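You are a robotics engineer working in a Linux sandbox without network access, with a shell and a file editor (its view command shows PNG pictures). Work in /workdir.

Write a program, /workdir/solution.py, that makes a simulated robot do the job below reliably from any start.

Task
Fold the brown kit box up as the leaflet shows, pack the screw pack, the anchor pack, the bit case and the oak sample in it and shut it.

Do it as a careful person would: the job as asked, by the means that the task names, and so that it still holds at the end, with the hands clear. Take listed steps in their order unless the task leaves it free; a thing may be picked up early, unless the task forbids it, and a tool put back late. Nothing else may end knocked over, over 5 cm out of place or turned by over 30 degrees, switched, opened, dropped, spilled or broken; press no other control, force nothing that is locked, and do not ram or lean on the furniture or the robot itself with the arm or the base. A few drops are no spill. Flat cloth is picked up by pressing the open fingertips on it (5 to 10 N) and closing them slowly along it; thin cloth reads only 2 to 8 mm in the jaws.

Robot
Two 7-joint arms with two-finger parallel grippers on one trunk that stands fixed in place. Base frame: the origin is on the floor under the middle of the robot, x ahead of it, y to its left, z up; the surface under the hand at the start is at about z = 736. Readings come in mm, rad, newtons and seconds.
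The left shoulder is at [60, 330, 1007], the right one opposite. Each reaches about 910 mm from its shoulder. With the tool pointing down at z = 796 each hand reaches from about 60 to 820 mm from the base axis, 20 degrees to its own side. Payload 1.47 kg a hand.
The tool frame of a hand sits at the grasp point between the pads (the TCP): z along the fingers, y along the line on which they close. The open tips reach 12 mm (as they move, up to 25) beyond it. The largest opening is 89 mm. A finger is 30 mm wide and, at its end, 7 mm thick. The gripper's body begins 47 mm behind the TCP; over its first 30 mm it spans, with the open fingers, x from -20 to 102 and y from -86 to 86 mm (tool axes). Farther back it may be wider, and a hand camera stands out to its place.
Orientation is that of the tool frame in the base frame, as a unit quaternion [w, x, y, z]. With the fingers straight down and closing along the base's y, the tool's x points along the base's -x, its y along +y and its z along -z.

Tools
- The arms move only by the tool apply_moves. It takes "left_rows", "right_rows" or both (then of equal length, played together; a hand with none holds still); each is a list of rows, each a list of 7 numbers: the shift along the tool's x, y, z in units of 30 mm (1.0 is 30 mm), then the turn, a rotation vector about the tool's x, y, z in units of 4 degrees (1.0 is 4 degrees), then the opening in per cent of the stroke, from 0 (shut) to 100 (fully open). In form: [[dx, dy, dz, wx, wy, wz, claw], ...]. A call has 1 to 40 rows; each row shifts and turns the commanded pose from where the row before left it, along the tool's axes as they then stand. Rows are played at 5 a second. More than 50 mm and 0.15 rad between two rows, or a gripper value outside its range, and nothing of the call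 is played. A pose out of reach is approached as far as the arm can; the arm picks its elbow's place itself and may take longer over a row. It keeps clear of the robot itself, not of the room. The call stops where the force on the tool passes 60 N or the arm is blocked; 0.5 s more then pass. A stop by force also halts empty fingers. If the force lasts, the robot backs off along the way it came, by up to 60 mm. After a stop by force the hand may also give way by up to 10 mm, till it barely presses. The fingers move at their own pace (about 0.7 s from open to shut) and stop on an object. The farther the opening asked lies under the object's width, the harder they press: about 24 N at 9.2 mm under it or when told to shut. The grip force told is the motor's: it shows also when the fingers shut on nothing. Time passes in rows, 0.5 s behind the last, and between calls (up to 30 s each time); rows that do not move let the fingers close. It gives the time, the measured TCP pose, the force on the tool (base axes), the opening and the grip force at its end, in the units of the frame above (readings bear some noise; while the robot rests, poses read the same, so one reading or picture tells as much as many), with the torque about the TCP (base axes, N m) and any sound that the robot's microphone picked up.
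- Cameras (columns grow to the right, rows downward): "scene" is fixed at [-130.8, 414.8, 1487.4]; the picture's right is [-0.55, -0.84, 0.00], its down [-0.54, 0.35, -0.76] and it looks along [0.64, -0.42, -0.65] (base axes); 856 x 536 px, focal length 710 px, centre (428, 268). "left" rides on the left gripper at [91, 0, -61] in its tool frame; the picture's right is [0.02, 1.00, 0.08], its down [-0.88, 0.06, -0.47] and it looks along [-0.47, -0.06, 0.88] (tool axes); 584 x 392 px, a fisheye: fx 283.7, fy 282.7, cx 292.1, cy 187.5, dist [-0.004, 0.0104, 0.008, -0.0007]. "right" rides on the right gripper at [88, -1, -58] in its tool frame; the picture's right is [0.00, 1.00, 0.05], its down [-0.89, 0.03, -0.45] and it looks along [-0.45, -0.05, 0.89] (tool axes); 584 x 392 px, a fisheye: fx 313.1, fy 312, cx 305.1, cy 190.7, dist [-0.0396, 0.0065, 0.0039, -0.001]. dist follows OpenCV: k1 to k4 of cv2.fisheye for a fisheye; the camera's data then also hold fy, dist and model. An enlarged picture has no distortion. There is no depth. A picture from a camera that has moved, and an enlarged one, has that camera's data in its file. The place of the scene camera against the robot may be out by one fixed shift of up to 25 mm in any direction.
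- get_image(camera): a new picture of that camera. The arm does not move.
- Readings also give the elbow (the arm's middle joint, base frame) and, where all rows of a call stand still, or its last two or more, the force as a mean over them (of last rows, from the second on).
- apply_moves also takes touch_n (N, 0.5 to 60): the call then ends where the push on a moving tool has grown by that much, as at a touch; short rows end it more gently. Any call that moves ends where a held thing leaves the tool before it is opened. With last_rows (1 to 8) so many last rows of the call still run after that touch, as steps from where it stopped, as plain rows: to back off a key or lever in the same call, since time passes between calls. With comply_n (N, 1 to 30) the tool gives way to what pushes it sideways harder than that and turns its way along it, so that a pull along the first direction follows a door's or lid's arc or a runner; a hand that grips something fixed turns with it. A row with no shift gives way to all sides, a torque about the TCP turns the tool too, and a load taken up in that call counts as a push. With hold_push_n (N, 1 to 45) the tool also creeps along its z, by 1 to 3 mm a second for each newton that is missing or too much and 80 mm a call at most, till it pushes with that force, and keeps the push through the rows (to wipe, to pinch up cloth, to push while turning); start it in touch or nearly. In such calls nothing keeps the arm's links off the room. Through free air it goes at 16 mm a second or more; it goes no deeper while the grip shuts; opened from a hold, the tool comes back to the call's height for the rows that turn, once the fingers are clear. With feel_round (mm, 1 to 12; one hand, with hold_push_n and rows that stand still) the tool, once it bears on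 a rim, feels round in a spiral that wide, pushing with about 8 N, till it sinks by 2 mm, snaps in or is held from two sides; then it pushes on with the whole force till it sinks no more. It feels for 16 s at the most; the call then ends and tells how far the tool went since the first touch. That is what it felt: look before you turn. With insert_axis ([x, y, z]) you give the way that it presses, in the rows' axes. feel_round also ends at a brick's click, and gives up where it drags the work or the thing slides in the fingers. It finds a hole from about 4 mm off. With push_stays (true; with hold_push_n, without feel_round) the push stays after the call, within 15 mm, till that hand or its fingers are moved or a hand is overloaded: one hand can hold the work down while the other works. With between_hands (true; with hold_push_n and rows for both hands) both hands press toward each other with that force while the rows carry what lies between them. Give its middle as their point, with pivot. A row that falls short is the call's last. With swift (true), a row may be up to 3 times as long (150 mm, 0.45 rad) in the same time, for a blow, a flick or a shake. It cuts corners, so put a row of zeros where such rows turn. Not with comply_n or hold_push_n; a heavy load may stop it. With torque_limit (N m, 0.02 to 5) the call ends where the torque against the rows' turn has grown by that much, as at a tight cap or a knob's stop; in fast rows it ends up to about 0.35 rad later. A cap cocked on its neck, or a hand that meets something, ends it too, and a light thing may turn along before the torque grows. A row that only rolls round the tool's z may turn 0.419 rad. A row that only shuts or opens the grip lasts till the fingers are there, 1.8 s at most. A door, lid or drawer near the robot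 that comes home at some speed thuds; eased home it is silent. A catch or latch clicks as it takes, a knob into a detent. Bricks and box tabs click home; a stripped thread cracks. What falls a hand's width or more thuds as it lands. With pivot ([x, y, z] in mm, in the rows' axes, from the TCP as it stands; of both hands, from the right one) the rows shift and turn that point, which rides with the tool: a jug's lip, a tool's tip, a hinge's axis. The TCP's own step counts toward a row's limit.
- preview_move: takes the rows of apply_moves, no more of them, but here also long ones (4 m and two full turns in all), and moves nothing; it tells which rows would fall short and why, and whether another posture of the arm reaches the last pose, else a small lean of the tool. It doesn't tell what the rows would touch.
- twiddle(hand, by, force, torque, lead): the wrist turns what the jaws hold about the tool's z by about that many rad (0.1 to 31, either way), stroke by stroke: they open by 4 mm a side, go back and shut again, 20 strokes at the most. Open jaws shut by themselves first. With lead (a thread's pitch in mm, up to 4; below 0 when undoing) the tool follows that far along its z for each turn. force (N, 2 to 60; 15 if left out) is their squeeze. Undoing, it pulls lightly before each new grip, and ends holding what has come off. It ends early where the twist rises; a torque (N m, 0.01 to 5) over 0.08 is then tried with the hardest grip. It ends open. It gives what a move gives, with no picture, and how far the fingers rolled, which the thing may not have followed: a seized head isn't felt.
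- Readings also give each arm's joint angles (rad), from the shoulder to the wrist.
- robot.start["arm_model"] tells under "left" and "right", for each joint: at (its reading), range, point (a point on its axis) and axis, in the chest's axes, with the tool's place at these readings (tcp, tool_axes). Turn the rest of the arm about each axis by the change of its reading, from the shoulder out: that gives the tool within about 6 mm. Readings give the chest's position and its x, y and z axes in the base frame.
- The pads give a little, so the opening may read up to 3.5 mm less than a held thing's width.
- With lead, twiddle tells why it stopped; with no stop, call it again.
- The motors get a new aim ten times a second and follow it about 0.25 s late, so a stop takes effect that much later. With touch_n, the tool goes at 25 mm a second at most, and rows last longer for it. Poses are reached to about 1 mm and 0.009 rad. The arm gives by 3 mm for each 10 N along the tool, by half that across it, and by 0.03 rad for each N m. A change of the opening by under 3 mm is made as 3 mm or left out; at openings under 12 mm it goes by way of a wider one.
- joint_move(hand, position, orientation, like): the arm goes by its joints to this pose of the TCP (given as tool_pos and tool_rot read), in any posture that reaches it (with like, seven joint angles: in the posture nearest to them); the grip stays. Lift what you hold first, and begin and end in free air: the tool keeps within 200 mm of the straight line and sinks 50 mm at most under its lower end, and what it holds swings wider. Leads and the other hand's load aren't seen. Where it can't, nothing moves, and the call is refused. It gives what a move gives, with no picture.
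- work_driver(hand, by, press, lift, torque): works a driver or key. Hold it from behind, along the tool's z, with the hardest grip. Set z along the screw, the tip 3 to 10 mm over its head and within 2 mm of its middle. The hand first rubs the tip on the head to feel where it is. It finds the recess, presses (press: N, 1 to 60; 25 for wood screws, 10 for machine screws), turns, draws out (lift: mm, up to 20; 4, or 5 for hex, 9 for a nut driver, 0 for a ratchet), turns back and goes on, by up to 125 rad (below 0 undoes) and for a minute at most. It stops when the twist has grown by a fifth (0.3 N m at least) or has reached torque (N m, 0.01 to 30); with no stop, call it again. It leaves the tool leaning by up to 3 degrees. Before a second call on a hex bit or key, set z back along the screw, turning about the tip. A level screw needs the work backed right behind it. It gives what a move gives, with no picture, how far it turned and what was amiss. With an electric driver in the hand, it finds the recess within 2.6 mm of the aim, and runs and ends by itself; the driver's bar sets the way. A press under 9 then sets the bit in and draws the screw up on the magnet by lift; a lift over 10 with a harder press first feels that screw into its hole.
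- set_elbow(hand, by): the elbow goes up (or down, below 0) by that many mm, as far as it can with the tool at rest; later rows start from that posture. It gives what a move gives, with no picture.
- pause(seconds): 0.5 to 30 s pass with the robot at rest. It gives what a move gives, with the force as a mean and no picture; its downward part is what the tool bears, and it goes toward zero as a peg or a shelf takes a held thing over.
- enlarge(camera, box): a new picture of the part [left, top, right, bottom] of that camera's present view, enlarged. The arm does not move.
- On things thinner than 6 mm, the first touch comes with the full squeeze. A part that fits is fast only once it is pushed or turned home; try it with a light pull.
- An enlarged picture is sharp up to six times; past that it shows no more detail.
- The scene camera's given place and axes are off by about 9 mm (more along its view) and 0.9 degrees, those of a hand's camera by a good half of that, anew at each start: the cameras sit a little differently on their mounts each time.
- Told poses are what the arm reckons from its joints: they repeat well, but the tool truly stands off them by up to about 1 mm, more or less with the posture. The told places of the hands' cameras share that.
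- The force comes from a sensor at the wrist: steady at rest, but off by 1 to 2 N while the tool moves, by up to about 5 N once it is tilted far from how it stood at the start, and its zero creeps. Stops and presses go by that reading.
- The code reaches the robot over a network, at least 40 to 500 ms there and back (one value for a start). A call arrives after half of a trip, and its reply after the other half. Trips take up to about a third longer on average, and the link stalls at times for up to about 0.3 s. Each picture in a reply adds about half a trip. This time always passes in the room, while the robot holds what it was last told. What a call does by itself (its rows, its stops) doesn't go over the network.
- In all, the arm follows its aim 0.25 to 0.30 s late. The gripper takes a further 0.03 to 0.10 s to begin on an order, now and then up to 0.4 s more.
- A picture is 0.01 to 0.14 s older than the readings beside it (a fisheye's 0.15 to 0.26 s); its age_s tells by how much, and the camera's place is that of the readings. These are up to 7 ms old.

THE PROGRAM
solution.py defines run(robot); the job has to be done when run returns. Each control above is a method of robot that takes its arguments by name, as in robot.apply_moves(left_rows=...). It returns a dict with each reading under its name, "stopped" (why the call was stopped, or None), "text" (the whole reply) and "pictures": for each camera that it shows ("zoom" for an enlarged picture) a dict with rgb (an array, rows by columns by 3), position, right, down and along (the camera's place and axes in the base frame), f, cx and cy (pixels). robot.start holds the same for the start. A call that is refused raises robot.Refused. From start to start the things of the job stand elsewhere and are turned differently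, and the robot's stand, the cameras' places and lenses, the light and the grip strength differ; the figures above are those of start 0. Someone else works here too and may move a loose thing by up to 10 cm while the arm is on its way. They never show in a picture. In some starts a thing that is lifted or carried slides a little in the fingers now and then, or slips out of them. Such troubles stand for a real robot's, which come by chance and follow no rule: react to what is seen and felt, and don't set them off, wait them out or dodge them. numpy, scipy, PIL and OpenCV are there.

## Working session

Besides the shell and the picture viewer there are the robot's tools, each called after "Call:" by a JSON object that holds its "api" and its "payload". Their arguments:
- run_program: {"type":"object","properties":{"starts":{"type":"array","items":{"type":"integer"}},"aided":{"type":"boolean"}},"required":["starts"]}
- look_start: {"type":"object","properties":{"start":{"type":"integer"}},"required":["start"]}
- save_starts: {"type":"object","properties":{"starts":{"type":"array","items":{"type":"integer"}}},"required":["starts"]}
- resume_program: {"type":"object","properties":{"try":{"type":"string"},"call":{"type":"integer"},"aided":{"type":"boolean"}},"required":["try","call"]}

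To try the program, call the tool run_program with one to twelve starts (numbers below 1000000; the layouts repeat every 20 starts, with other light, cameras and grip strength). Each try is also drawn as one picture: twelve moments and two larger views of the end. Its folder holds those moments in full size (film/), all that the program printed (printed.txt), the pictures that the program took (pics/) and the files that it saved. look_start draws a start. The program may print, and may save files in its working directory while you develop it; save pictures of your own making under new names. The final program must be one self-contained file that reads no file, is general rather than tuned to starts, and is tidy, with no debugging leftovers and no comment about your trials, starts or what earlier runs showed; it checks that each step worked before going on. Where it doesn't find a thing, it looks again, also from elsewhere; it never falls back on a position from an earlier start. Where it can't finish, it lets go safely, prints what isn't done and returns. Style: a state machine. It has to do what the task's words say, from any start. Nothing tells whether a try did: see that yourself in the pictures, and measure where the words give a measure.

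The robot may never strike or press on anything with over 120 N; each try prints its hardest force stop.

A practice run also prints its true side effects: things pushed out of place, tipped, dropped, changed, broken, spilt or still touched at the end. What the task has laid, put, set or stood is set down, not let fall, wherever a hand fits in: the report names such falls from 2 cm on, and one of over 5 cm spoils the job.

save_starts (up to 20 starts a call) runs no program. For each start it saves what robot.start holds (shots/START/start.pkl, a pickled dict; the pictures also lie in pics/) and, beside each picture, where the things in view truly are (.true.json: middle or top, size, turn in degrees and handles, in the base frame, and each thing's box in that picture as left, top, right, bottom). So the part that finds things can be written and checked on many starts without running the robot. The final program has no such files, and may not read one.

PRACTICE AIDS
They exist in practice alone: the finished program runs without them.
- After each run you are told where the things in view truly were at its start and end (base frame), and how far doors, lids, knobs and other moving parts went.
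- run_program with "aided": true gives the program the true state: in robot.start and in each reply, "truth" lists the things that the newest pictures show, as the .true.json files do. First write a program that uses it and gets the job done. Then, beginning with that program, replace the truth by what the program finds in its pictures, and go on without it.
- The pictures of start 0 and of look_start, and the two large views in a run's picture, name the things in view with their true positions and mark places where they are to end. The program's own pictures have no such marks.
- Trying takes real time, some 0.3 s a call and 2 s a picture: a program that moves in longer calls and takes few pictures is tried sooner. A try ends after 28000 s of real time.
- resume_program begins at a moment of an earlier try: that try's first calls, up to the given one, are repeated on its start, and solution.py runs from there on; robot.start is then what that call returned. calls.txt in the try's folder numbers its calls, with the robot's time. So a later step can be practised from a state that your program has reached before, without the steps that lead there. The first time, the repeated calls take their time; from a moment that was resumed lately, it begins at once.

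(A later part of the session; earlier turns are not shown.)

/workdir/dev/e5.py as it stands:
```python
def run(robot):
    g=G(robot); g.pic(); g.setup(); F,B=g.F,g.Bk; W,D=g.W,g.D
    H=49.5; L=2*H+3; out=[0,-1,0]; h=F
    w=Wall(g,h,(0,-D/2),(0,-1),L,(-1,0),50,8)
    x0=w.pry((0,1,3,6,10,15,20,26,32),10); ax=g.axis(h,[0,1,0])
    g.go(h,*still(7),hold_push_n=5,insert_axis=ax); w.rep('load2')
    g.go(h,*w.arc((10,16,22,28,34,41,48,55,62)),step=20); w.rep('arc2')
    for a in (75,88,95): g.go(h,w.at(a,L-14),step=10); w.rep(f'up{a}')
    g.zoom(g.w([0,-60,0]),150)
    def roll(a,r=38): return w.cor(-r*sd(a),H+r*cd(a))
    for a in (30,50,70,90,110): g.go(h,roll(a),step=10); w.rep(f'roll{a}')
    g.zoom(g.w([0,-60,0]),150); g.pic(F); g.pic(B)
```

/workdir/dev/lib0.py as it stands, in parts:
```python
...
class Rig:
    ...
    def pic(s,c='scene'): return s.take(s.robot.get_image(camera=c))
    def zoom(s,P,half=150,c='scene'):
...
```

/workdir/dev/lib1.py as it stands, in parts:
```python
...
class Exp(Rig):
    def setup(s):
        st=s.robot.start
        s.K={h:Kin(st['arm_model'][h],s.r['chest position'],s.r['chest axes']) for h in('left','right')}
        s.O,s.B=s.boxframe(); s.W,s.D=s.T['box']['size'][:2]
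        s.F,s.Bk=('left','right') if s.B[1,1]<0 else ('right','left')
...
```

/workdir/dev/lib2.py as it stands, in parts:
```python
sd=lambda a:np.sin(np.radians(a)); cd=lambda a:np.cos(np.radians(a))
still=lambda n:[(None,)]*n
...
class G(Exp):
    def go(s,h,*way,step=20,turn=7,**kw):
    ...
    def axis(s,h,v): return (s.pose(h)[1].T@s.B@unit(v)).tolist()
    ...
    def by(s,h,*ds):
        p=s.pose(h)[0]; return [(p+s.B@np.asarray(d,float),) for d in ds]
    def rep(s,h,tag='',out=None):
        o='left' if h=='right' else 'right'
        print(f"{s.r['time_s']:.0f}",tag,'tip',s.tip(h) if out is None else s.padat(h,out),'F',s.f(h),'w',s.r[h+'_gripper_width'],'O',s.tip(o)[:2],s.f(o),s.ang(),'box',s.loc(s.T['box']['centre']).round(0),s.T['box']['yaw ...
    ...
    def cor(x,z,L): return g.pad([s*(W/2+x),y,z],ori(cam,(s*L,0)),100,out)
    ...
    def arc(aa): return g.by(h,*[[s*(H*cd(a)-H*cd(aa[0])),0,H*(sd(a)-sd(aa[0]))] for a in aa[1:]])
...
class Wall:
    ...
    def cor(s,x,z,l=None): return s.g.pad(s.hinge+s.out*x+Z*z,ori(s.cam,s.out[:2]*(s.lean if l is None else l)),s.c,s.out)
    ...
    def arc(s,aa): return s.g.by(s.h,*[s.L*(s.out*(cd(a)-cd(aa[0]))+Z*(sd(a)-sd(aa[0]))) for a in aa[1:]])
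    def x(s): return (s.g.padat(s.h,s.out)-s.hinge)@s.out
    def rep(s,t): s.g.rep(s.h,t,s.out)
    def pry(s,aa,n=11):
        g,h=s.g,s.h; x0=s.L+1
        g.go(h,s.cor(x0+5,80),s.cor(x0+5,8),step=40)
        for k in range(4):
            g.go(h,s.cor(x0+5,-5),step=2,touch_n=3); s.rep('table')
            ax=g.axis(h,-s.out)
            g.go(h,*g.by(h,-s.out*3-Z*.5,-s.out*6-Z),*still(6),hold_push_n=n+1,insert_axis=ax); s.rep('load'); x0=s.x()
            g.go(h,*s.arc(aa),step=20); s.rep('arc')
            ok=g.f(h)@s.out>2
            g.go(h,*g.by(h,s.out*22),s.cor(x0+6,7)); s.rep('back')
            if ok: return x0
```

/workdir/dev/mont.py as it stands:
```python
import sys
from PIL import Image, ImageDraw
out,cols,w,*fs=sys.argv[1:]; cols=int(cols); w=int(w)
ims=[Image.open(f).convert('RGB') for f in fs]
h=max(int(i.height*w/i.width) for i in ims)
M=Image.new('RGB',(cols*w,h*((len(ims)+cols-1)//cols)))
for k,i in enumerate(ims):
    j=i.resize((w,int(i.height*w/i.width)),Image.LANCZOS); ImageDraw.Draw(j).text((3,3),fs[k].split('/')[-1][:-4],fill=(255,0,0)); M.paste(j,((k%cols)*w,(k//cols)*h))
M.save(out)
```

```bash
cd /workdir && d=$(dev/last); echo $d; cut -c1-330 $d/log.txt; tail -1 $d/calls.txt; python3 dev/mont.py dev/v.png 2 600 $d/pics/*zoom.png $d/pics/*left.png $d/pics/*right.png
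```

```text
/workdir/runs/026_start148
125 table tip [   0.  -184.4    0.7] F [-0.2 -0.2  0.1] w 44.4 O [-3.3 48.7] [ 4.6  1.1 28.9] lbe=80 lfe=85 ls=72 rbe=89 rfe=86 rs=71 box [-1.  0.  1.] -178.0 0
127 load tip [  -0.8 -177.     0.7] F [ -0.6 -10.6   3.8] w 46.4 O [-4.2 50.3] [ 4.3  3.1 29. ] lbe=80 lfe=85 ls=72 rbe=89 rfe=86 rs=71 box [-1.  2.  1.] -178.0 0
129 arc tip [  -0.5 -158.5   54.2] F [-1.  -6.3  1.4] w 45.5 O [-4.3 50.8] [ 4.4  3.6 29. ] fw=21 iw=11 lbe=80 lfe=85 ls=72 rbe=89 rfe=86 rs=71 wt=12 box [-1.  2.  1.] -178.0 0
131 back tip [  -0.3 -178.9    7. ] F [-0.2  0.1  0.4] w 44.4 O [-4.2 50.7] [ 4.8  3.6 29.4] fw=3 iw=-1 lbe=80 lfe=85 ls=72 rbe=89 rfe=86 rs=71 wt=-1 box [-2.  2.  1.] -178.0 0
133 load2 tip [   0.1 -165.6    6.7] F [-0.2 -0.4  0.5] w 44.4 O [-4.3 50.6] [ 4.4  3.3 28.8] fw=2 iw=-1 lbe=80 lfe=85 ls=72 rbe=89 rfe=86 rs=71 wt=-1 box [-2.  2.  1.] -178.0 0
135 arc2 tip [   0.9 -113.    78.8] F [-0.3  0.   0.1] w 44.4 O [-4.4 50.5] [ 4.1  2.7 28.5] fw=3 iw=-1 lbe=80 lfe=85 ls=72 rbe=89 rfe=86 rs=71 wt=-1 box [-2.  2.  1.] -178.0 0
136 up75 tip [  -0.3 -100.8   85.9] F [-0.4 -0.1  0.1] w 44.4 O [-4.4 50.4] [ 4.5  2.8 29. ] fw=3 iw=-1 lbe=80 lfe=85 ls=72 rbe=89 rfe=86 rs=71 wt=-1 box [-2.  2.  1.] -178.0 0
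138 up88 tip [  0.7 -81.   89.6] F [-0.2 -0.1  0.1] w 44.4 O [-4.4 50.4] [ 4.4  2.9 28.9] fw=3 lbe=80 lfe=85 ls=72 rbe=89 rfe=86 rs=71 wt=-1 box [-2.  2.  1.] -178.0 0
139 up95 tip [ -0.4 -70.6  89.2] F [-0.2  0.1  0.1] w 44.4 O [-4.5 50.3] [ 4.2  2.9 28.7] fw=3 lbe=80 lfe=85 ls=72 rbe=89 rfe=86 rs=71 wt=-1 box [-2.  2.  1.] -178.0 0
140 roll30 tip [  0.4 -57.1  82.6] F [-0.3  0.   0.1] w 44.4 O [-4.5 50.2] [ 3.8  2.4 27.9] fw=3 lbe=80 lfe=85 ls=72 rbe=89 rfe=86 rs=71 wt=-1 box [-2.  2.  1.] -178.0 0
142 roll50 tip [ -0.1 -47.8  73.7] F [-0.5 -0.2  0.2] w 44.4 O [-4.7 50.2] [ 3.9  2.5 28.6] fw=3 lbe=80 lfe=85 ls=72 rbe=89 rfe=86 rs=71 wt=-1 box [-2.  1.  1.] -178.0 0
143 roll70 tip [  0.3 -41.2  63.1] F [-0.2 -0.2  0.2] w 44.4 O [-4.7 50.1] [ 3.9  2.5 28.5] fw=3 lbe=80 lfe=85 ls=72 rbe=89 rfe=86 rs=71 wt=-1 box [-2.  1.  1.] -178.0 0
144 roll90 tip [  0.2 -38.4  49.2] F [-0.4 -0.1  0.3] w 44.4 O [-4.7 50.1] [ 3.9  2.5 28.5] fw=3 lbe=80 lfe=85 ls=72 rbe=89 rfe=86 rs=71 wt=-1 box [-2.  1.  1.] -178.0 0
145 roll110 tip [ -0.4 -40.9  36.6] F [-0.2 -0.1  0. ] w 44.4 O [-4.7 50. ] [ 4.1  2.4 28.8] fw=3 lbe=80 lfe=85 ls=72 rbe=89 rfe=86 rs=71 wt=-1 box [-2.  1.  1.] -178.0 0
69 146.0 s get_image
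```

View /workdir/dev/v.png

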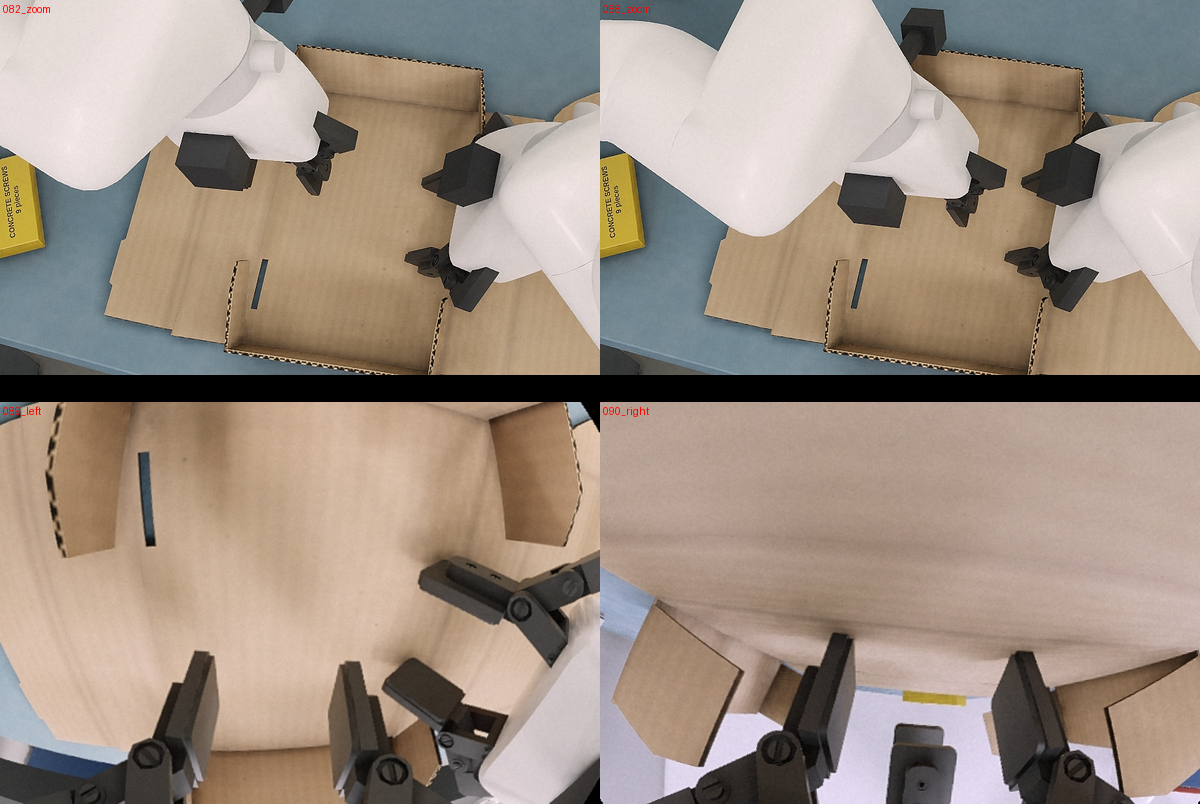

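```bash
cd /workdir && sed -i "s/g.go(h,\*g.by(h,s.out\*22),s.cor(x0+6,7))/g.go(h,*still(5),s.cor(x0+18,s.L*sd(aa[-1])),s.cor(x0+18,8),step=25); g.go(h,s.cor(x0+5,3))/" dev/lib2.py && sed -i "s/(0,1,3,6,10,15,20,26,32)/(0,1,3,6,10,15,20,26,32,38,43)/" dev/e5.py && dev/x dev/e5.py
```

```text
(no output)
```

Call:
{"api": "resume_program", "payload": {"try": "021_start148", "call": 48, "aided": true}}

```text
start 148: the program ran to its end; ended at 149 s after 22 calls; force stops 0; side effects: kit box is still touched; kit box inner is still touched; picture: runs/027_start148/film.png
truly, at the start (base frame, mm): brown kit box middle [464.0, 28.0, 741.0], turned 180.0 degrees; screw pack middle [437.0, 307.0, 749.0], turned 26.0 degrees; brown kit box inside top [464.0, 26.0, 743.0], turned 180.0 degrees; anchor pack middle [544.0, -363.0, 750.0], turned -73.0 degrees; bit case middle [624.0, -342.0, 749.0], turned 81.0 degrees; oak sample middle [663.0, 338.0, 749.0], turned -96.0 degrees; brown kit box left lid wing middle [585.0, -173.0, 741.0], turned to 0.0 degrees (shut 90.0, open 0.0); leaflet middle [829.0, -150.0, 873.0], turned -97.0 degrees; brown kit box left back ear middle [595.0, -73.0, 741.0], turned to 0.0 degrees (shut 90.0, open 0.0); brown kit box lid flap middle [463.0, -261.0, 741.0], turned to 0.0 degrees (shut 90.0, open 0.0); brown kit box lid middle [463.0, -170.0, 741.0], turned to 0.0 degrees (shut 90.0, open 0.0); brown kit box inner wall middle [464.0, 184.0, 741.0], turned to -0.0 degrees (shut 90.0, open 0.0); brown kit box wall top middle [464.0, 157.0, 741.0], turned to -0.0 degrees (shut 90.0, open 0.0); brown kit box front wall middle [464.0, 129.0, 741.0], turned to -0.0 degrees (shut 90.0, open 0.0); brown kit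 box right front ear middle [332.0, 132.0, 741.0], turned to -0.0 degrees (shut 90.0, open 0.0); brown kit box back wall middle [463.0, -74.0, 741.0], turned to -0.0 degrees (shut 90.0, open 0.0)
truly, at the end (base frame, mm): brown kit box middle [478.0, 30.0, 741.0], turned -178.0 degrees; screw pack middle [437.0, 307.0, 749.0], turned 26.0 degrees; brown kit box inside top [478.0, 28.0, 743.0], turned -178.0 degrees; anchor pack middle [544.0, -363.0, 750.0], turned -73.0 degrees; bit case middle [624.0, -342.0, 749.0], turned 81.0 degrees; oak sample middle [663.0, 338.0, 749.0], turned -96.0 degrees; brown kit box inner wall middle [477.0, 61.0, 792.0], turned to 9.2 degrees (shut 90.0, open 0.0); brown kit box wall top middle [476.0, 88.0, 789.0], turned to 57.8 degrees (shut 90.0, open 0.0); brown kit box back wall middle [482.0, -71.0, 742.0], turned to 0.0 degrees (shut 90.0, open 0.0); brown kit box front wall middle [476.0, 99.0, 765.0], turned to 107.8 degrees (shut 90.0, open 0.0); brown kit box left back ear middle [574.0, -45.0, 775.0], turned to 79.7 degrees (shut 90.0, open 0.0); brown kit box right back ear middle [389.0, -47.0, 775.0], turned to 88.8 degrees (shut 90.0, open 0.0); brown kit box right front ear middle [372.0, 72.0, 770.0], turned to 152.4 degrees (shut 90.0, open 0.0); brown kit box left front ear middle [581.0, 80.0, 770.0], turned to 152.4 degrees (shut 90.0, open 0.0); brown kit box right side middle [361.0, 25.0, 764.0], turned to 65.1 degrees (shut 90.0, open 0.0); brown kit box left side middle [596.0, 34.0, 764.0], turned to 65.1 degrees (shut 90.0, open 0.0)
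truly, parts that move: brown kit box left lid wing turns from 90 (shut) to 0 (open) degrees: 0 at the start, 0 to 0 on the way, 0 at the end; brown kit box left back ear turns from 90 (shut) to 0 (open) degrees: 0 at the start, 0 to 79.7 on the way, 79.7 at the end; brown kit box lid flap turns from 90 (shut) to 0 (open) degrees: 0 at the start, 0 to 0 on the way, 0 at the end; brown kit box lid turns from 90 (shut) to 0 (open) degrees: 0 at the start, 0 to 0 on the way, -0 at the end; brown kit box inner wall turns from 90 (shut) to 0 (open) degrees: -0 at the start, -0.7 to 12.7 on the way, 9.2 at the end; brown kit box wall top turns from 90 (shut) to 0 (open) degrees: -0 at the start, -1.1 to 58.5 on the way, 57.8 at the end; brown kit box front wall turns from 90 (shut) to 0 (open) degrees: -0 at the start, -0 to 107.8 on the way, 107.8 at the end; brown kit box right front ear turns from 90 (shut) to 0 (open) degrees: -0 at the start, -0 to 153.9 on the way, 152.4 at the end
```

```bash
cd /workdir && d=$(dev/last); echo $d; cut -c1-330 $d/log.txt; tail -1 $d/calls.txt; python3 dev/mont.py dev/v.png 2 600 $d/pics/*zoom.png $d/pics/*left.png $d/pics/*right.png
```

```text
/workdir/runs/027_start148
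125 table tip [   1.1 -184.4    0.8] F [-0.4 -0.1  0.2] w 44.4 O [-3.3 48.7] [ 4.5  1.1 29. ] lbe=80 lfe=85 ls=72 rbe=89 rfe=86 rs=71 box [-1.  0.  1.] -178.0 0
127 load tip [  -0.4 -176.7    0.7] F [ -0.7 -11.8   4. ] w 46.4 O [-4.4 50.3] [ 4.1  3.4 29.1] lbe=80 lfe=85 ls=72 rbe=89 rfe=86 rs=71 box [-2.  2.  1.] -178.0 0
130 arc tip [  -0.1 -146.2   70.3] F [-0.7 -5.1  2. ] w 45.2 O [-4.4 50.8] [ 4.4  3.9 29. ] fw=32 iw=12 lbe=80 lfe=85 ls=72 rbe=89 rfe=86 rs=71 wt=13 box [-2.  2.  1.] -178.0 0
134 back tip [  -0.  -181.9    2.5] F [0.1 0.5 1.1] w 44.4 O [-4.5 50.7] [ 4.3  3.8 29. ] fw=6 iw=-1 lbe=80 lfe=85 ls=72 rbe=89 rfe=86 rs=71 wt=-1 box [-2.  2.  1.] -178.0 0
136 load2 tip [  -0.8 -175.3    2.3] F [ 0.5 -5.1  1.6] w 45.2 O [-4.6 50.6] [ 4.2  3.7 28.8] fw=6 lbe=80 lfe=85 ls=72 rbe=89 rfe=86 rs=71 wt=-1 box [-2.  2.  1.] -178.0 0
138 arc2 tip [  -1.  -121.9   76.4] F [ 0.1 -3.3  2.3] w 44.7 O [-4.7 50.7] [ 4.   3.6 28.4] fw=50 iw=11 lbe=80 lfe=85 ls=72 rbe=89 rfe=86 rs=71 wt=12 box [-2.  2.  1.] -178.0 0
140 up75 tip [  0.2 -99.7  85.5] F [-1.3 -2.4  0.9] w 44.7 O [-4.7 50.7] [ 4.1  3.6 28.7] fw=68 iw=7 lbe=80 lfe=85 ls=72 rbe=89 rfe=86 rs=71 wt=8 box [-2.  2.  1.] -178.0 0
141 up88 tip [  1.2 -79.8  89. ] F [-0.4 -1.8  0.4] w 44.7 O [-4.7 50.7] [ 3.9  3.5 28.6] fw=81 iw=6 lbe=80 lfe=86 ls=72 rbe=89 rfe=86 rs=71 wt=8 box [-2.  2.  1.] -178.0 0
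142 up95 tip [  0.2 -71.1  89.4] F [ 0.5 -1.7 -0.1] w 44.4 O [-4.8 50.7] [ 3.9  3.4 28.5] fw=87 iw=6 lbe=80 lfe=89 ls=72 rbe=89 rfe=89 rs=71 wt=7 box [-2.  2.  1.] -178.0 0
143 roll30 tip [ -1.7 -57.9  85. ] F [ 0.2 -2.3  3.9] w 44.7 O [-4.9 50.6] [ 3.9  3.4 28.8] fw=96 iw=7 lbe=80 lfe=108 ls=72 rbe=89 rfe=107 rs=71 wt=9 box [-2.  2.  1.] -178.0 0
144 roll50 tip [ -1.9 -47.7  75.8] F [-1.5 -2.1  5.9] w 45.2 O [-5.  50.6] [ 4.1  3.5 28.6] fw=100 iw=13 lbe=80 lfe=127 ls=70 rbe=89 rfe=127 rs=70 wt=18 box [-2.  2.  1.] -178.0 0
146 roll70 tip [ -1.7 -41.4  62.8] F [-5.3 -2.5  5.2] w 45.5 O [-5.  50.6] [ 3.9  3.2 28.3] fw=105 iw=13 lbe=80 lfe=143 ls=68 rbe=89 rfe=147 rs=69 wt=32 box [-2.  2.  1.] -178.0 0
147 roll90 tip [  0.2 -40.4  50.1] F [-3.7 -4.   6.5] w 46.4 O [-4.9 50.6] [ 3.8  3.5 28.5] fw=106 iw=12 lbe=80 lfe=146 ls=67 rbe=89 rfe=148 rs=68 wt=49 box [-2.  2.  1.] -178.0 0
148 roll110 tip [  1.9 -42.2  35.6] F [-1.  -2.9  4.8] w 47.3 O [-4.9 50.6] [ 4.1  3.4 28.5] fw=107 iw=11 lbe=80 lfe=154 ls=66 rbe=89 rfe=154 rs=66 wt=58 box [-2.  2.  1.] -178.0 0
70 148.5 s get_image
```

View /workdir/dev/v.png

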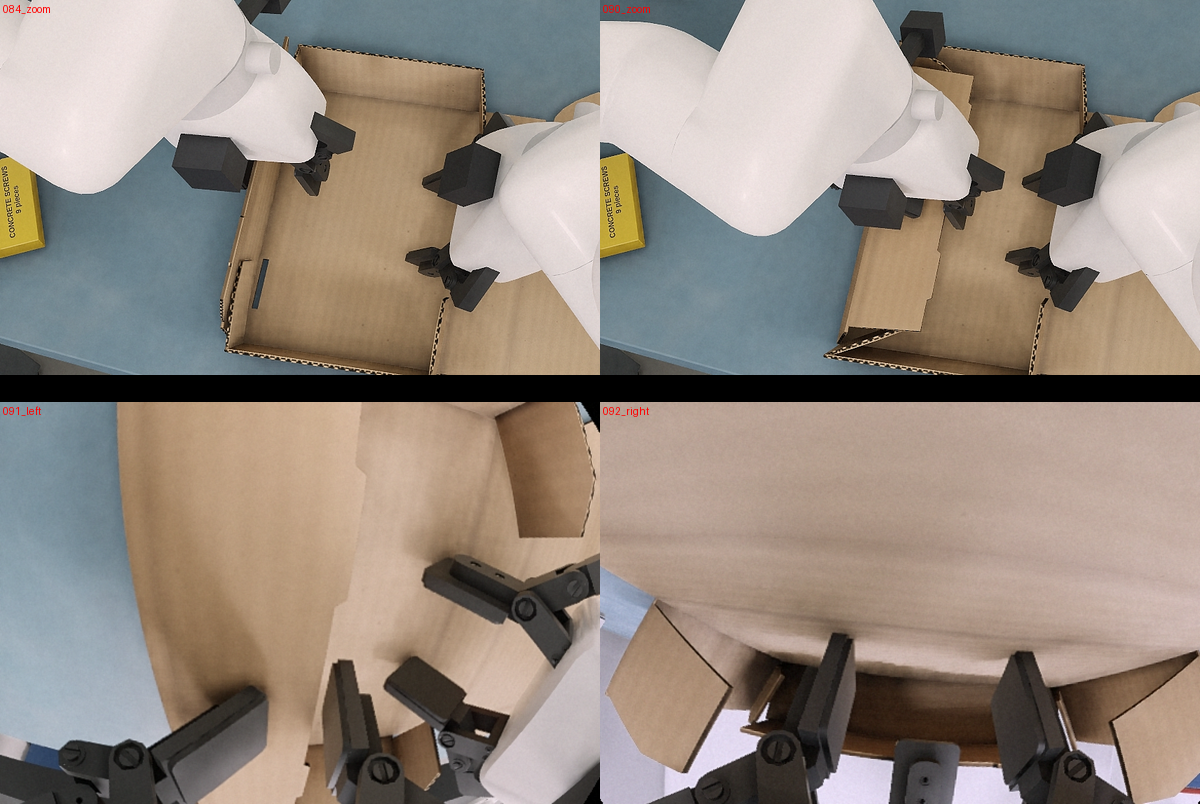

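```bash
cd /workdir && cat > dev/front.py <<'EOF'
def chain(H,a,f,r):
    # outward distance and height of the point r from the top crease; front wall at a, inner wall folded by f
    return np.array([H*cd(a)+r*cd(a+f),H*sd(a)+r*sd(a+f)])
def precrease(g,h,H,fmax=160):
    D=g.D; L=2*H+2
    w=Wall(g,h,(0,-D/2),(0,-1),L,(-1,0),100,6)
    def path(*st):
        P=[chain(H,a,f,L-H) for a,f in st]; return g.by(h,*[w.out*(p-P[0])[0]+Z*(p-P[0])[1] for p in P[1:]])
    g.go(h,w.cor(L+6,80),w.cor(L+6,8),step=40)
    g.go(h,w.cor(L+6,-5),step=2,touch_n=3); w.rep('table'); ax=g.axis(h,-w.out)
    g.go(h,*g.by(h,-w.out*3-Z*.5,-w.out*6-Z),*still(6),hold_push_n=11,insert_axis=ax); w.rep('load'); x0=w.x()
    g.go(h,*path((0,0),(.5,1),(2,3),(4,6),(7,10),(11,15),(15,20),(19,25),(22,30),(24,35)),*still(5),step=20); w.rep('arc')
    g.go(h,w.cor(x0+16,60),w.cor(x0+16,8),step=25); g.go(h,w.cor(x0+5,2)); w.rep('back')
    g.go(h,*still(7),hold_push_n=6,insert_axis=ax); w.rep('load2')
    g.go(h,*path((4,4),(7,10),(11,17),(14,25),(16,35),(17,45),(17,57),(17,70)),step=20); w.rep('arc2')
    def at(a,f,r): p=chain(H,a,f,r); return w.cor(p[0]+1.5*sd(a+f),p[1]+1.5-1.5*cd(a+f))
    g.go(h,at(3,88,38),step=8); w.rep('slid')
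    for f in (110,130,145,fmax): g.go(h,at(0,f,38),step=10); w.rep(f'f{f}')
    g.go(h,*still(10),at(0,130,38),at(0,100,38),at(0,70,38),w.cor(H+35,25)); w.rep('rest')
def run(robot):
    g=G(robot); g.pic(); g.setup(); F,B=g.F,g.Bk; W,D=g.W,g.D
    H=49.5; h=F
    precrease(g,h,H); g.zoom(g.w([0,-60,0]),150); g.pic(F)
    w=Wall(g,h,(0,-D/2),(0,-1),H+3,(-1,0),100,15)
    g.go(h,w.cor(H+12,3)); g.go(h,*still(8),hold_push_n=8,insert_axis=g.axis(h,-w.out)); w.rep('load3')
    g.go(h,*w.arc((5,7,11,17,24,31,38,45,52)),*still(5)); w.rep('arc3')
    g.go(h,w.cor(H+15,35),w.cor(H+12,5,28)); w.rep('back3'); g.zoom(g.w([0,-60,0]),150); g.pic(F)
EOF
dev/x dev/front.py
```

```text
(no output)
```

Call:
{"api": "resume_program", "payload": {"try": "021_start148", "call": 48, "aided": true}}

```text
start 148: the program ran to its end; ended at 157 s after 24 calls; force stops 0; side effects: kit box is still touched; picture: runs/028_start148/film.png
truly, at the start (base frame, mm): brown kit box middle [464.0, 28.0, 741.0], turned 180.0 degrees; screw pack middle [437.0, 307.0, 749.0], turned 26.0 degrees; brown kit box inside top [464.0, 26.0, 743.0], turned 180.0 degrees; anchor pack middle [544.0, -363.0, 750.0], turned -73.0 degrees; bit case middle [624.0, -342.0, 749.0], turned 81.0 degrees; oak sample middle [663.0, 338.0, 749.0], turned -96.0 degrees; brown kit box left lid wing middle [585.0, -173.0, 741.0], turned to 0.0 degrees (shut 90.0, open 0.0); leaflet middle [829.0, -150.0, 873.0], turned -97.0 degrees; brown kit box left back ear middle [595.0, -73.0, 741.0], turned to 0.0 degrees (shut 90.0, open 0.0); brown kit box lid flap middle [463.0, -261.0, 741.0], turned to 0.0 degrees (shut 90.0, open 0.0); brown kit box lid middle [463.0, -170.0, 741.0],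 turned to 0.0 degrees (shut 90.0, open 0.0); brown kit box inner wall middle [464.0, 184.0, 741.0], turned to -0.0 degrees (shut 90.0, open 0.0); brown kit box wall top middle [464.0, 157.0, 741.0], turned to -0.0 degrees (shut 90.0, open 0.0); brown kit box front wall middle [464.0, 129.0, 741.0], turned to -0.0 degrees (shut 90.0, open 0.0); brown kit box right front ear middle [332.0, 132.0, 741.0], turned to -0.0 degrees (shut 90.0, open 0.0); brown kit box back wall middle [463.0, -74.0, 741.0], turned to -0.0 degrees (shut 90.0, open 0.0)
truly, at the end (base frame, mm): brown kit box middle [479.0, 30.0, 741.0], turned -178.0 degrees; screw pack middle [437.0, 307.0, 749.0], turned 26.0 degrees; brown kit box inside top [479.0, 28.0, 743.0], turned -178.0 degrees; anchor pack middle [544.0, -363.0, 750.0], turned -73.0 degrees; bit case middle [624.0, -342.0, 749.0], turned 81.0 degrees; oak sample middle [663.0, 338.0, 749.0], turned -96.0 degrees; brown kit box inner wall middle [474.0, 139.0, 792.0], turned to 1.4 degrees (shut 90.0, open 0.0); brown kit box wall top middle [474.0, 149.0, 767.0], turned to 83.4 degrees (shut 90.0, open 0.0); brown kit box front wall middle [475.0, 128.0, 753.0], turned to 26.8 degrees (shut 90.0, open 0.0); brown kit box back wall middle [483.0, -71.0, 742.0], turned to 0.1 degrees (shut 90.0, open 0.0); brown kit box right front ear middle [389.0, 102.0, 775.0], turned to 86.1 degrees (shut 90.0, open 0.0); brown kit box left back ear middle [571.0, -45.0, 773.0], turned to 79.7 degrees (shut 90.0, open 0.0); brown kit box right back ear middle [392.0, -48.0, 774.0], turned to 88.8 degrees (shut 90.0, open 0.0); brown kit box left front ear middle [562.0, 109.0, 774.0], turned to 85.1 degrees (shut 90.0, open 0.0); brown kit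 box left side middle [594.0, 34.0, 765.0], turned to 71.7 degrees (shut 90.0, open 0.0); brown kit box right side middle [363.0, 25.0, 765.0], turned to 70.7 degrees (shut 90.0, open 0.0)
truly, parts that move: brown kit box left lid wing turns from 90 (shut) to 0 (open) degrees: 0 at the start, 0 to 0 on the way, 0 at the end; brown kit box left back ear turns from 90 (shut) to 0 (open) degrees: 0 at the start, 0 to 79.7 on the way, 79.7 at the end; brown kit box lid flap turns from 90 (shut) to 0 (open) degrees: 0 at the start, 0 to 0 on the way, 0 at the end; brown kit box lid turns from 90 (shut) to 0 (open) degrees: 0 at the start, -0.1 to 0 on the way, -0.1 at the end; brown kit box inner wall turns from 90 (shut) to 0 (open) degrees: -0 at the start, -1 to 14.2 on the way, 1.4 at the end; brown kit box wall top turns from 90 (shut) to 0 (open) degrees: -0 at the start, -0 to 151 on the way, 83.4 at the end; brown kit box front wall turns from 90 (shut) to 0 (open) degrees: -0 at the start, -0 to 57.6 on the way, 26.8 at the end; brown kit box right front ear turns from 90 (shut) to 0 (open) degrees: -0 at the start, -0 to 95 on the way, 86.1 at the end
```

```bash
cd /workdir && cat > dev/show <<'EOF'
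#!/bin/bash
cd /workdir; d=$(dev/last); echo $d; sed -E 's/ O \[[^]]*\] \[[^]]*\]//; s/ +/ /g' $d/log.txt | cut -c1-260; tail -1 $d/calls.txt; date
python3 dev/mont.py dev/v.png ${1:-2} ${2:-600} $(ls $d/pics/*.png | grep -v scene) 2>/dev/null
EOF
chmod +x dev/show; dev/show
```

```text
/workdir/runs/028_start148
125 table tip [ 0.7 -183.2 0.3] F [-0.2 0.1 0.5] w 88.4 lbe=80 lfe=85 ls=72 rbe=89 rfe=86 rs=71 box [-1. 0. 1.] -178.0 0
127 load tip [ -0.5 -176.1 0.4] F [ -0.2 -11.3 3.6] w 89.3 lbe=80 lfe=85 ls=72 rbe=89 rfe=86 rs=71 box [-2. 2. 1.] -178.0 0
131 arc tip [ -0.2 -145.2 65.9] F [-1.2 -6.1 2.9] w 89.3 fw=23 iw=14 lbe=80 lfe=85 ls=72 rbe=89 rfe=86 rs=71 wt=25 box [-2. 3. 1.] -178.0 0
134 back tip [ -0.1 -182. 1.7] F [-0.2 -0.1 0.2] w 88.4 fw=5 iw=-1 lbe=80 lfe=85 ls=72 rbe=89 rfe=86 rs=71 wt=7 box [-2. 3. 1.] -178.0 0
136 load2 tip [ -0. -173.9 2.3] F [-0.4 -5.3 0.7] w 88.7 fw=5 iw=-1 lbe=80 lfe=85 ls=72 rbe=89 rfe=86 rs=71 wt=7 box [-2. 2. 1.] -178.0 0
138 arc2 tip [ -0.6 -122.7 58.9] F [-0.6 -4.5 2.4] w 88.7 fw=20 iw=14 lbe=80 lfe=85 ls=72 rbe=89 rfe=86 rs=71 wt=56 box [-2. 3. 1.] -178.0 0
140 slid tip [ -0.3 -125.9 43.3] F [-0.4 -4.4 3.6] w 88.7 fw=9 iw=11 lbe=80 lfe=85 ls=72 rbe=89 rfe=86 rs=71 wt=68 box [-2. 3. 1.] -178.0 0
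141 f110 tip [ -0.4 -113.9 37.6] F [-0.2 -3.1 4. ] w 88.7 fw=3 iw=11 lbe=80 lfe=85 ls=72 rbe=89 rfe=86 rs=71 wt=94 box [-2. 3. 1.] -178.0 0
142 f130 tip [ -0.6 -101.7 32.1] F [-2.2 -2.2 3.3] w 88.7 fw=4 iw=10 lbe=80 lfe=85 ls=72 rbe=89 rfe=86 rs=71 wt=116 box [-2. 3. 1.] -178.0 0
142 f145 tip [ 0.1 -95.4 25. ] F [-3.2 -1.8 3.8] w 88.7 fw=2 iw=10 lbe=80 lfe=86 ls=72 rbe=89 rfe=86 rs=71 wt=132 box [-2. 2. 1.] -178.0 0
144 f160 tip [ -0.3 -90.7 15.3] F [-1.7 -1. 4.1] w 89.3 fw=2 iw=9 lbe=80 lfe=95 ls=72 rbe=89 rfe=95 rs=71 wt=151 box [-2. 2. 1.] -178.0 0
148 rest tip [ 3.8 -161. 22.1] F [-0.1 -0.1 0. ] w 88.4 fw=5 iw=1 lbe=80 lfe=85 ls=72 rbe=89 rfe=86 rs=71 wt=84 box [-2. 2. 1.] -178.0 0
152 load3 tip [ -1. -123. 3.3] F [ 0.8 -8.3 1.6] w 88.7 fw=5 iw=1 lbe=80 lfe=85 ls=72 rbe=89 rfe=86 rs=71 wt=84 box [-3. 2. 1.] -178.0 0
155 arc3 tip [ -1.1 -100.5 40.3] F [-0.1 -4.4 0. ] w 88.7 fw=58 iw=1 lbe=80 lfe=85 ls=72 rbe=89 rfe=86 rs=71 wt=84 box [-3. 2. 1.] -178.0 0
156 back3 tip [ 0.4 -134.8 5.5] F [-0.3 -0.2 0.1] w 88.4 fw=27 iw=1 lbe=80 lfe=85 ls=72 rbe=89 rfe=86 rs=71 wt=83 box [-3. 2. 1.] -178.0 0
72 156.8 s get_image
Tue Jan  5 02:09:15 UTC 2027
```

View /workdir/dev/v.png

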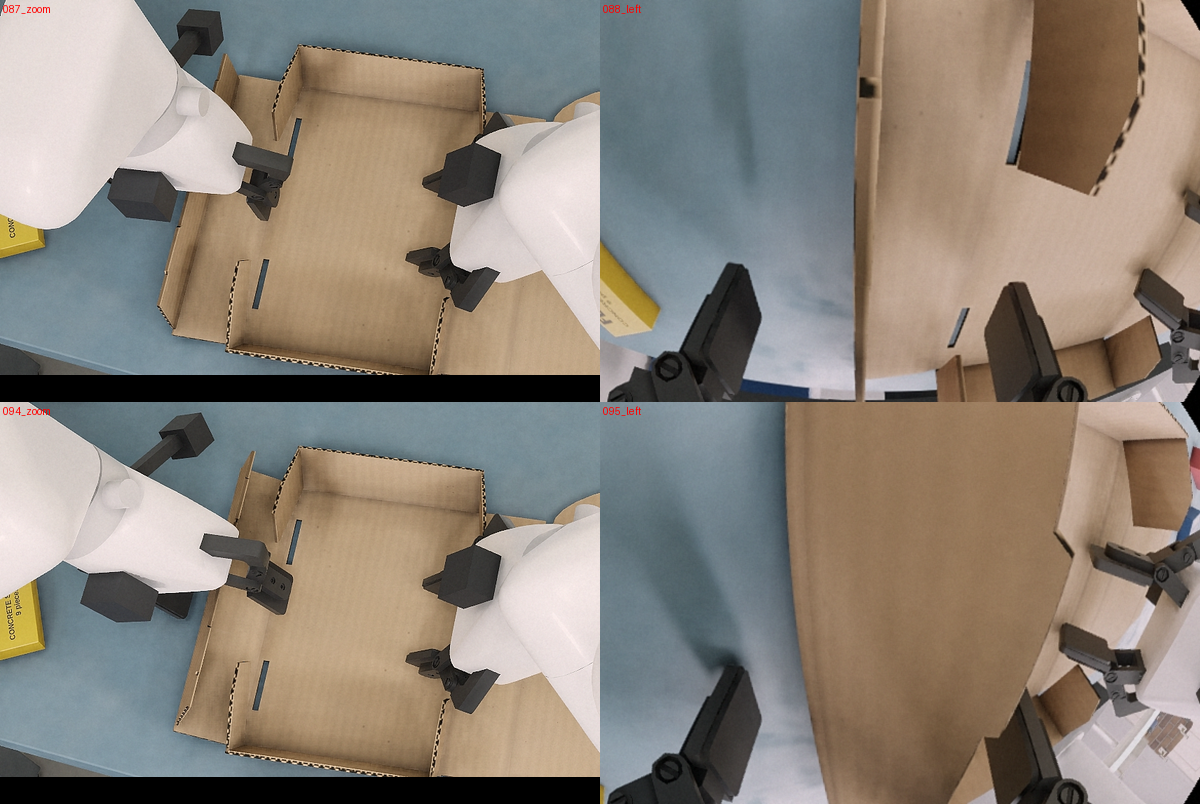

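```bash
cd /workdir && cat > dev/e7.py <<'EOF'
def run(robot):
    g=G(robot); g.pic(); g.setup(); F,B=g.F,g.Bk; W,D=g.W,g.D
    H=49.5; h=F
    w=Wall(g,h,(0,-D/2),(0,-1),H+3,(-1,0),100,28)
    for a in (30,45,60,75,90): g.go(h,w.at(a,38) if a>=60 else w.cor(H*cd(a)-5,H*sd(a)-11),step=10); w.rep(f'a{a}')
    g.zoom(g.w([0,-60,0]),150); g.pic(B)
    for k,(l,c,z) in enumerate(((32,70,38),(30,50,38),(15,45,38),(3,42,36),(0,37,28),(0,30,20),(0,22,15),(0,15,12),(0,8,12))):
        w.c=c; g.go(h,w.cor(1,z,l),step=6,turn=4); w.rep(f'{l,c,z}')
        if k in (3,6,8): g.pic(B); g.zoom(g.w([0,-60,0]),150)
    g.go(h,(None,None,40)); g.go(h,*g.by(h,[0,0,80])); w.rep('end'); g.pic(B); g.zoom(g.w([0,-60,0]),150)
EOF
dev/x dev/e7.py
```

```text
(no output)
```

Call:
{"api": "resume_program", "payload": {"try": "028_start148", "call": 70, "aided": true}}

```text
start 148: the program ran to its end; ended at 179 s after 28 calls; force stops 0; side effects: kit box is still touched; kit box front is still touched; kit box inner is still touched; kit box back is still touched; picture: runs/029_start148/film.png
truly, at the start (base frame, mm): brown kit box middle [464.0, 28.0, 741.0], turned 180.0 degrees; screw pack middle [437.0, 307.0, 749.0], turned 26.0 degrees; brown kit box inside top [464.0, 26.0, 743.0], turned 180.0 degrees; anchor pack middle [544.0, -363.0, 750.0], turned -73.0 degrees; bit case middle [624.0, -342.0, 749.0], turned 81.0 degrees; oak sample middle [663.0, 338.0, 749.0], turned -96.0 degrees; brown kit box left lid wing middle [585.0, -173.0, 741.0], turned to 0.0 degrees (shut 90.0, open 0.0); leaflet middle [829.0, -150.0, 873.0], turned -97.0 degrees; brown kit box left back ear middle [595.0, -73.0, 741.0], turned to 0.0 degrees (shut 90.0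, open 0.0); brown kit box lid flap middle [463.0, -261.0, 741.0], turned to 0.0 degrees (shut 90.0, open 0.0); brown kit box lid middle [463.0, -170.0, 741.0], turned to 0.0 degrees (shut 90.0, open 0.0); brown kit box inner wall middle [464.0, 184.0, 741.0], turned to -0.0 degrees (shut 90.0, open 0.0); brown kit box wall top middle [464.0, 157.0, 741.0], turned to -0.0 degrees (shut 90.0, open 0.0); brown kit box front wall middle [464.0, 129.0, 741.0], turned to -0.0 degrees (shut 90.0, open 0.0); brown kit box right front ear middle [332.0, 132.0, 741.0], turned to -0.0 degrees (shut 90.0, open 0.0); brown kit box back wall middle [463.0, -74.0, 741.0], turned to -0.0 degrees (shut 90.0, open 0.0)
truly, at the end (base frame, mm): brown kit box middle [479.0, 34.0, 783.0], turned -177.0 degrees; screw pack middle [437.0, 307.0, 749.0], turned 26.0 degrees; brown kit box inside top [479.0, 31.0, 783.0], turned -177.0 degrees; anchor pack middle [544.0, -363.0, 750.0], turned -73.0 degrees; bit case middle [624.0, -342.0, 749.0], turned 81.0 degrees; oak sample middle [663.0, 338.0, 749.0], turned -96.0 degrees; brown kit box front wall middle [475.0, 110.0, 846.0], turned to 27.4 degrees (shut 90.0, open 0.0); brown kit box wall top middle [475.0, 119.0, 869.0], turned to 85.9 degrees (shut 90.0, open 0.0); brown kit box inner wall middle [476.0, 96.0, 883.0], turned to 2.9 degrees (shut 90.0, open 0.0); brown kit box back wall middle [484.0, -55.0, 741.0], turned to 33.0 degrees (shut 90.0, open 0.0); brown kit box right front ear middle [395.0, 76.0, 849.0], turned to 86.4 degrees (shut 90.0, open 0.0); brown kit box right back ear middle [398.0, -49.0, 768.0], turned to 88.2 degrees (shut 90.0, open 0.0); brown kit box left back ear middle [569.0, -43.0, 765.0],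 turned to 79.1 degrees (shut 90.0, open 0.0); brown kit box left front ear middle [559.0, 85.0, 849.0], turned to 85.4 degrees (shut 90.0, open 0.0); brown kit box lid middle [489.0, -151.0, 742.0], turned to -0.0 degrees (shut 90.0, open 0.0); brown kit box right side middle [368.0, 15.0, 803.0], turned to 78.2 degrees (shut 90.0, open 0.0)
truly, parts that move: brown kit box left lid wing turns from 90 (shut) to 0 (open) degrees: 0 at the start, 0 to 0 on the way, 0 at the end; brown kit box left back ear turns from 90 (shut) to 0 (open) degrees: 0 at the start, 0 to 79.7 on the way, 79.1 at the end; brown kit box lid flap turns from 90 (shut) to 0 (open) degrees: 0 at the start, 0 to 0 on the way, 0 at the end; brown kit box lid turns from 90 (shut) to 0 (open) degrees: 0 at the start, 0 to 0 on the way, -0 at the end; brown kit box inner wall turns from 90 (shut) to 0 (open) degrees: -0 at the start, -1 to 14.2 on the way, 2.9 at the end; brown kit box wall top turns from 90 (shut) to 0 (open) degrees: -0 at the start, -0 to 151 on the way, 85.9 at the end; brown kit box front wall turns from 90 (shut) to 0 (open) degrees: -0 at the start, -0 to 92.4 on the way, 27.4 at the end; brown kit box right front ear turns from 90 (shut) to 0 (open) degrees: -0 at the start, -0 to 115.5 on the way, 86.4 at the end
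```

```bash
cd /workdir && dev/show 4 480
```

```text
/workdir/runs/029_start148
158 a30 tip [ -0.5 -115.4 13.1] F [ 0.4 -2.2 0.1] w 88.7 fw=27 iw=1 lbe=80 lfe=85 ls=72 rbe=89 rfe=86 rs=71 wt=83 box [0. 0. 1.] -178.0 0
159 a45 tip [ -0.3 -107.7 24.6] F [ 0.4 -3.8 0.6] w 88.7 fw=43 iw=1 lbe=80 lfe=85 ls=72 rbe=89 rfe=86 rs=71 wt=83 box [0. 0. 1.] -178.0 0
160 a60 tip [ -0.3 -96.8 33. ] F [-1.1 -4.1 -0.7] w 88.7 fw=59 iw=1 lbe=80 lfe=85 ls=72 rbe=89 rfe=86 rs=71 wt=83 box [0. 0. 1.] -178.0 0
161 a75 tip [ -0.4 -88.2 37.9] F [-2.7 -4.5 -1.7] w 88.7 fw=72 iw=1 lbe=80 lfe=95 ls=72 rbe=89 rfe=96 rs=71 wt=75 box [0. 0. 2.] -178.0 0
162 a90 tip [ -0.4 -78.8 39.3] F [-1.9 -4.9 -1.5] w 88.7 fw=86 lbe=80 lfe=110 ls=73 rbe=89 rfe=111 rs=72 wt=68 box [0. 0. 2.] -178.0 0
164 (32, 70, 38) tip [ -0.4 -75.4 39.6] F [-1.3 -3.3 0.3] w 62.9 fw=92 lbe=80 lfe=114 ls=75 rbe=89 rfe=114 rs=75 wt=62 box [0. 0. 1.] -178.0 0
165 (30, 50, 38) tip [ -0.3 -87.1 38. ] F [-0. -6.8 4.8] w 57.1 fw=76 iw=1 lbe=80 lfe=102 ls=77 rbe=89 rfe=103 rs=76 wt=82 box [0. 0. 1.] -178.0 0
167 (15, 45, 38) tip [ -0.3 -84.2 38.8] F [-1.9 -6.3 4.8] w 55.7 fw=80 iw=4 lbe=80 lfe=113 ls=85 rbe=89 rfe=113 rs=85 wt=90 box [0. 0. 1.] -178.0 0
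168 (3, 42, 36) tip [ -0.4 -83.7 39. ] F [-1.7 -4.8 5.4] w 54.8 fw=82 iw=8 lbe=80 lfe=114 ls=92 rbe=89 rfe=116 rs=92 wt=95 box [0. 0. 1.] -178.0 0
170 (0, 37, 28) tip [ -0.4 -84.2 38.9] F [ 2.6 -1.4 19.8] w 54.8 fw=82 iw=9 lbe=80 lfe=114 ls=92 rbe=89 rfe=115 rs=92 wt=94 box [0. 0. 1.] -178.0 0
171 (0, 30, 20) tip [ -2.1 -84.2 33.4] F [ 5.3 6.1 33.4] w 54.8 fw=82 iw=9 lbe=80 lfe=114 ls=92 rbe=89 rfe=115 rs=92 wt=94 box [0. 0. 1.] -178.0 0
173 (0, 22, 15) tip [ -3.2 -89.6 20. ] F [-1.7 15.4 31.1] w 56.0 fw=80 iw=13 lbe=80 lfe=111 ls=92 rbe=89 rfe=112 rs=92 wt=93 box [-0. -3. 1.] -178.0 0
175 (0, 15, 12) tip [ 6.4 -115.8 -1.7] F [ 0.6 -4.1 11. ] w 51.9 fw=57 iw=5 lbe=80 lfe=89 ls=84 rbe=89 rfe=92 rs=82 wt=96 box [ 2. -8. 2.] -177.0 0
176 (0, 8, 12) tip [ 4.7 -100.8 6.8] F [ 1.4 -3.8 0. ] w 50.5 fw=73 iw=2 lbe=80 lfe=89 ls=79 rbe=89 rfe=89 rs=79 wt=75 box [ 1. -5. 1.] -177.0 0
179 end tip [ 4.6 -97.9 87.3] F [-1.1 2.4 -3.7] w 49.9 bw=33 fw=27 iw=3 lbe=79 lfe=85 rbe=88 rfe=86 rs=78 wt=86 box [-0. -4. 43.] -177.0 33
98 179.2 s enlarge
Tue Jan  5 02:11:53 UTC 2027
```

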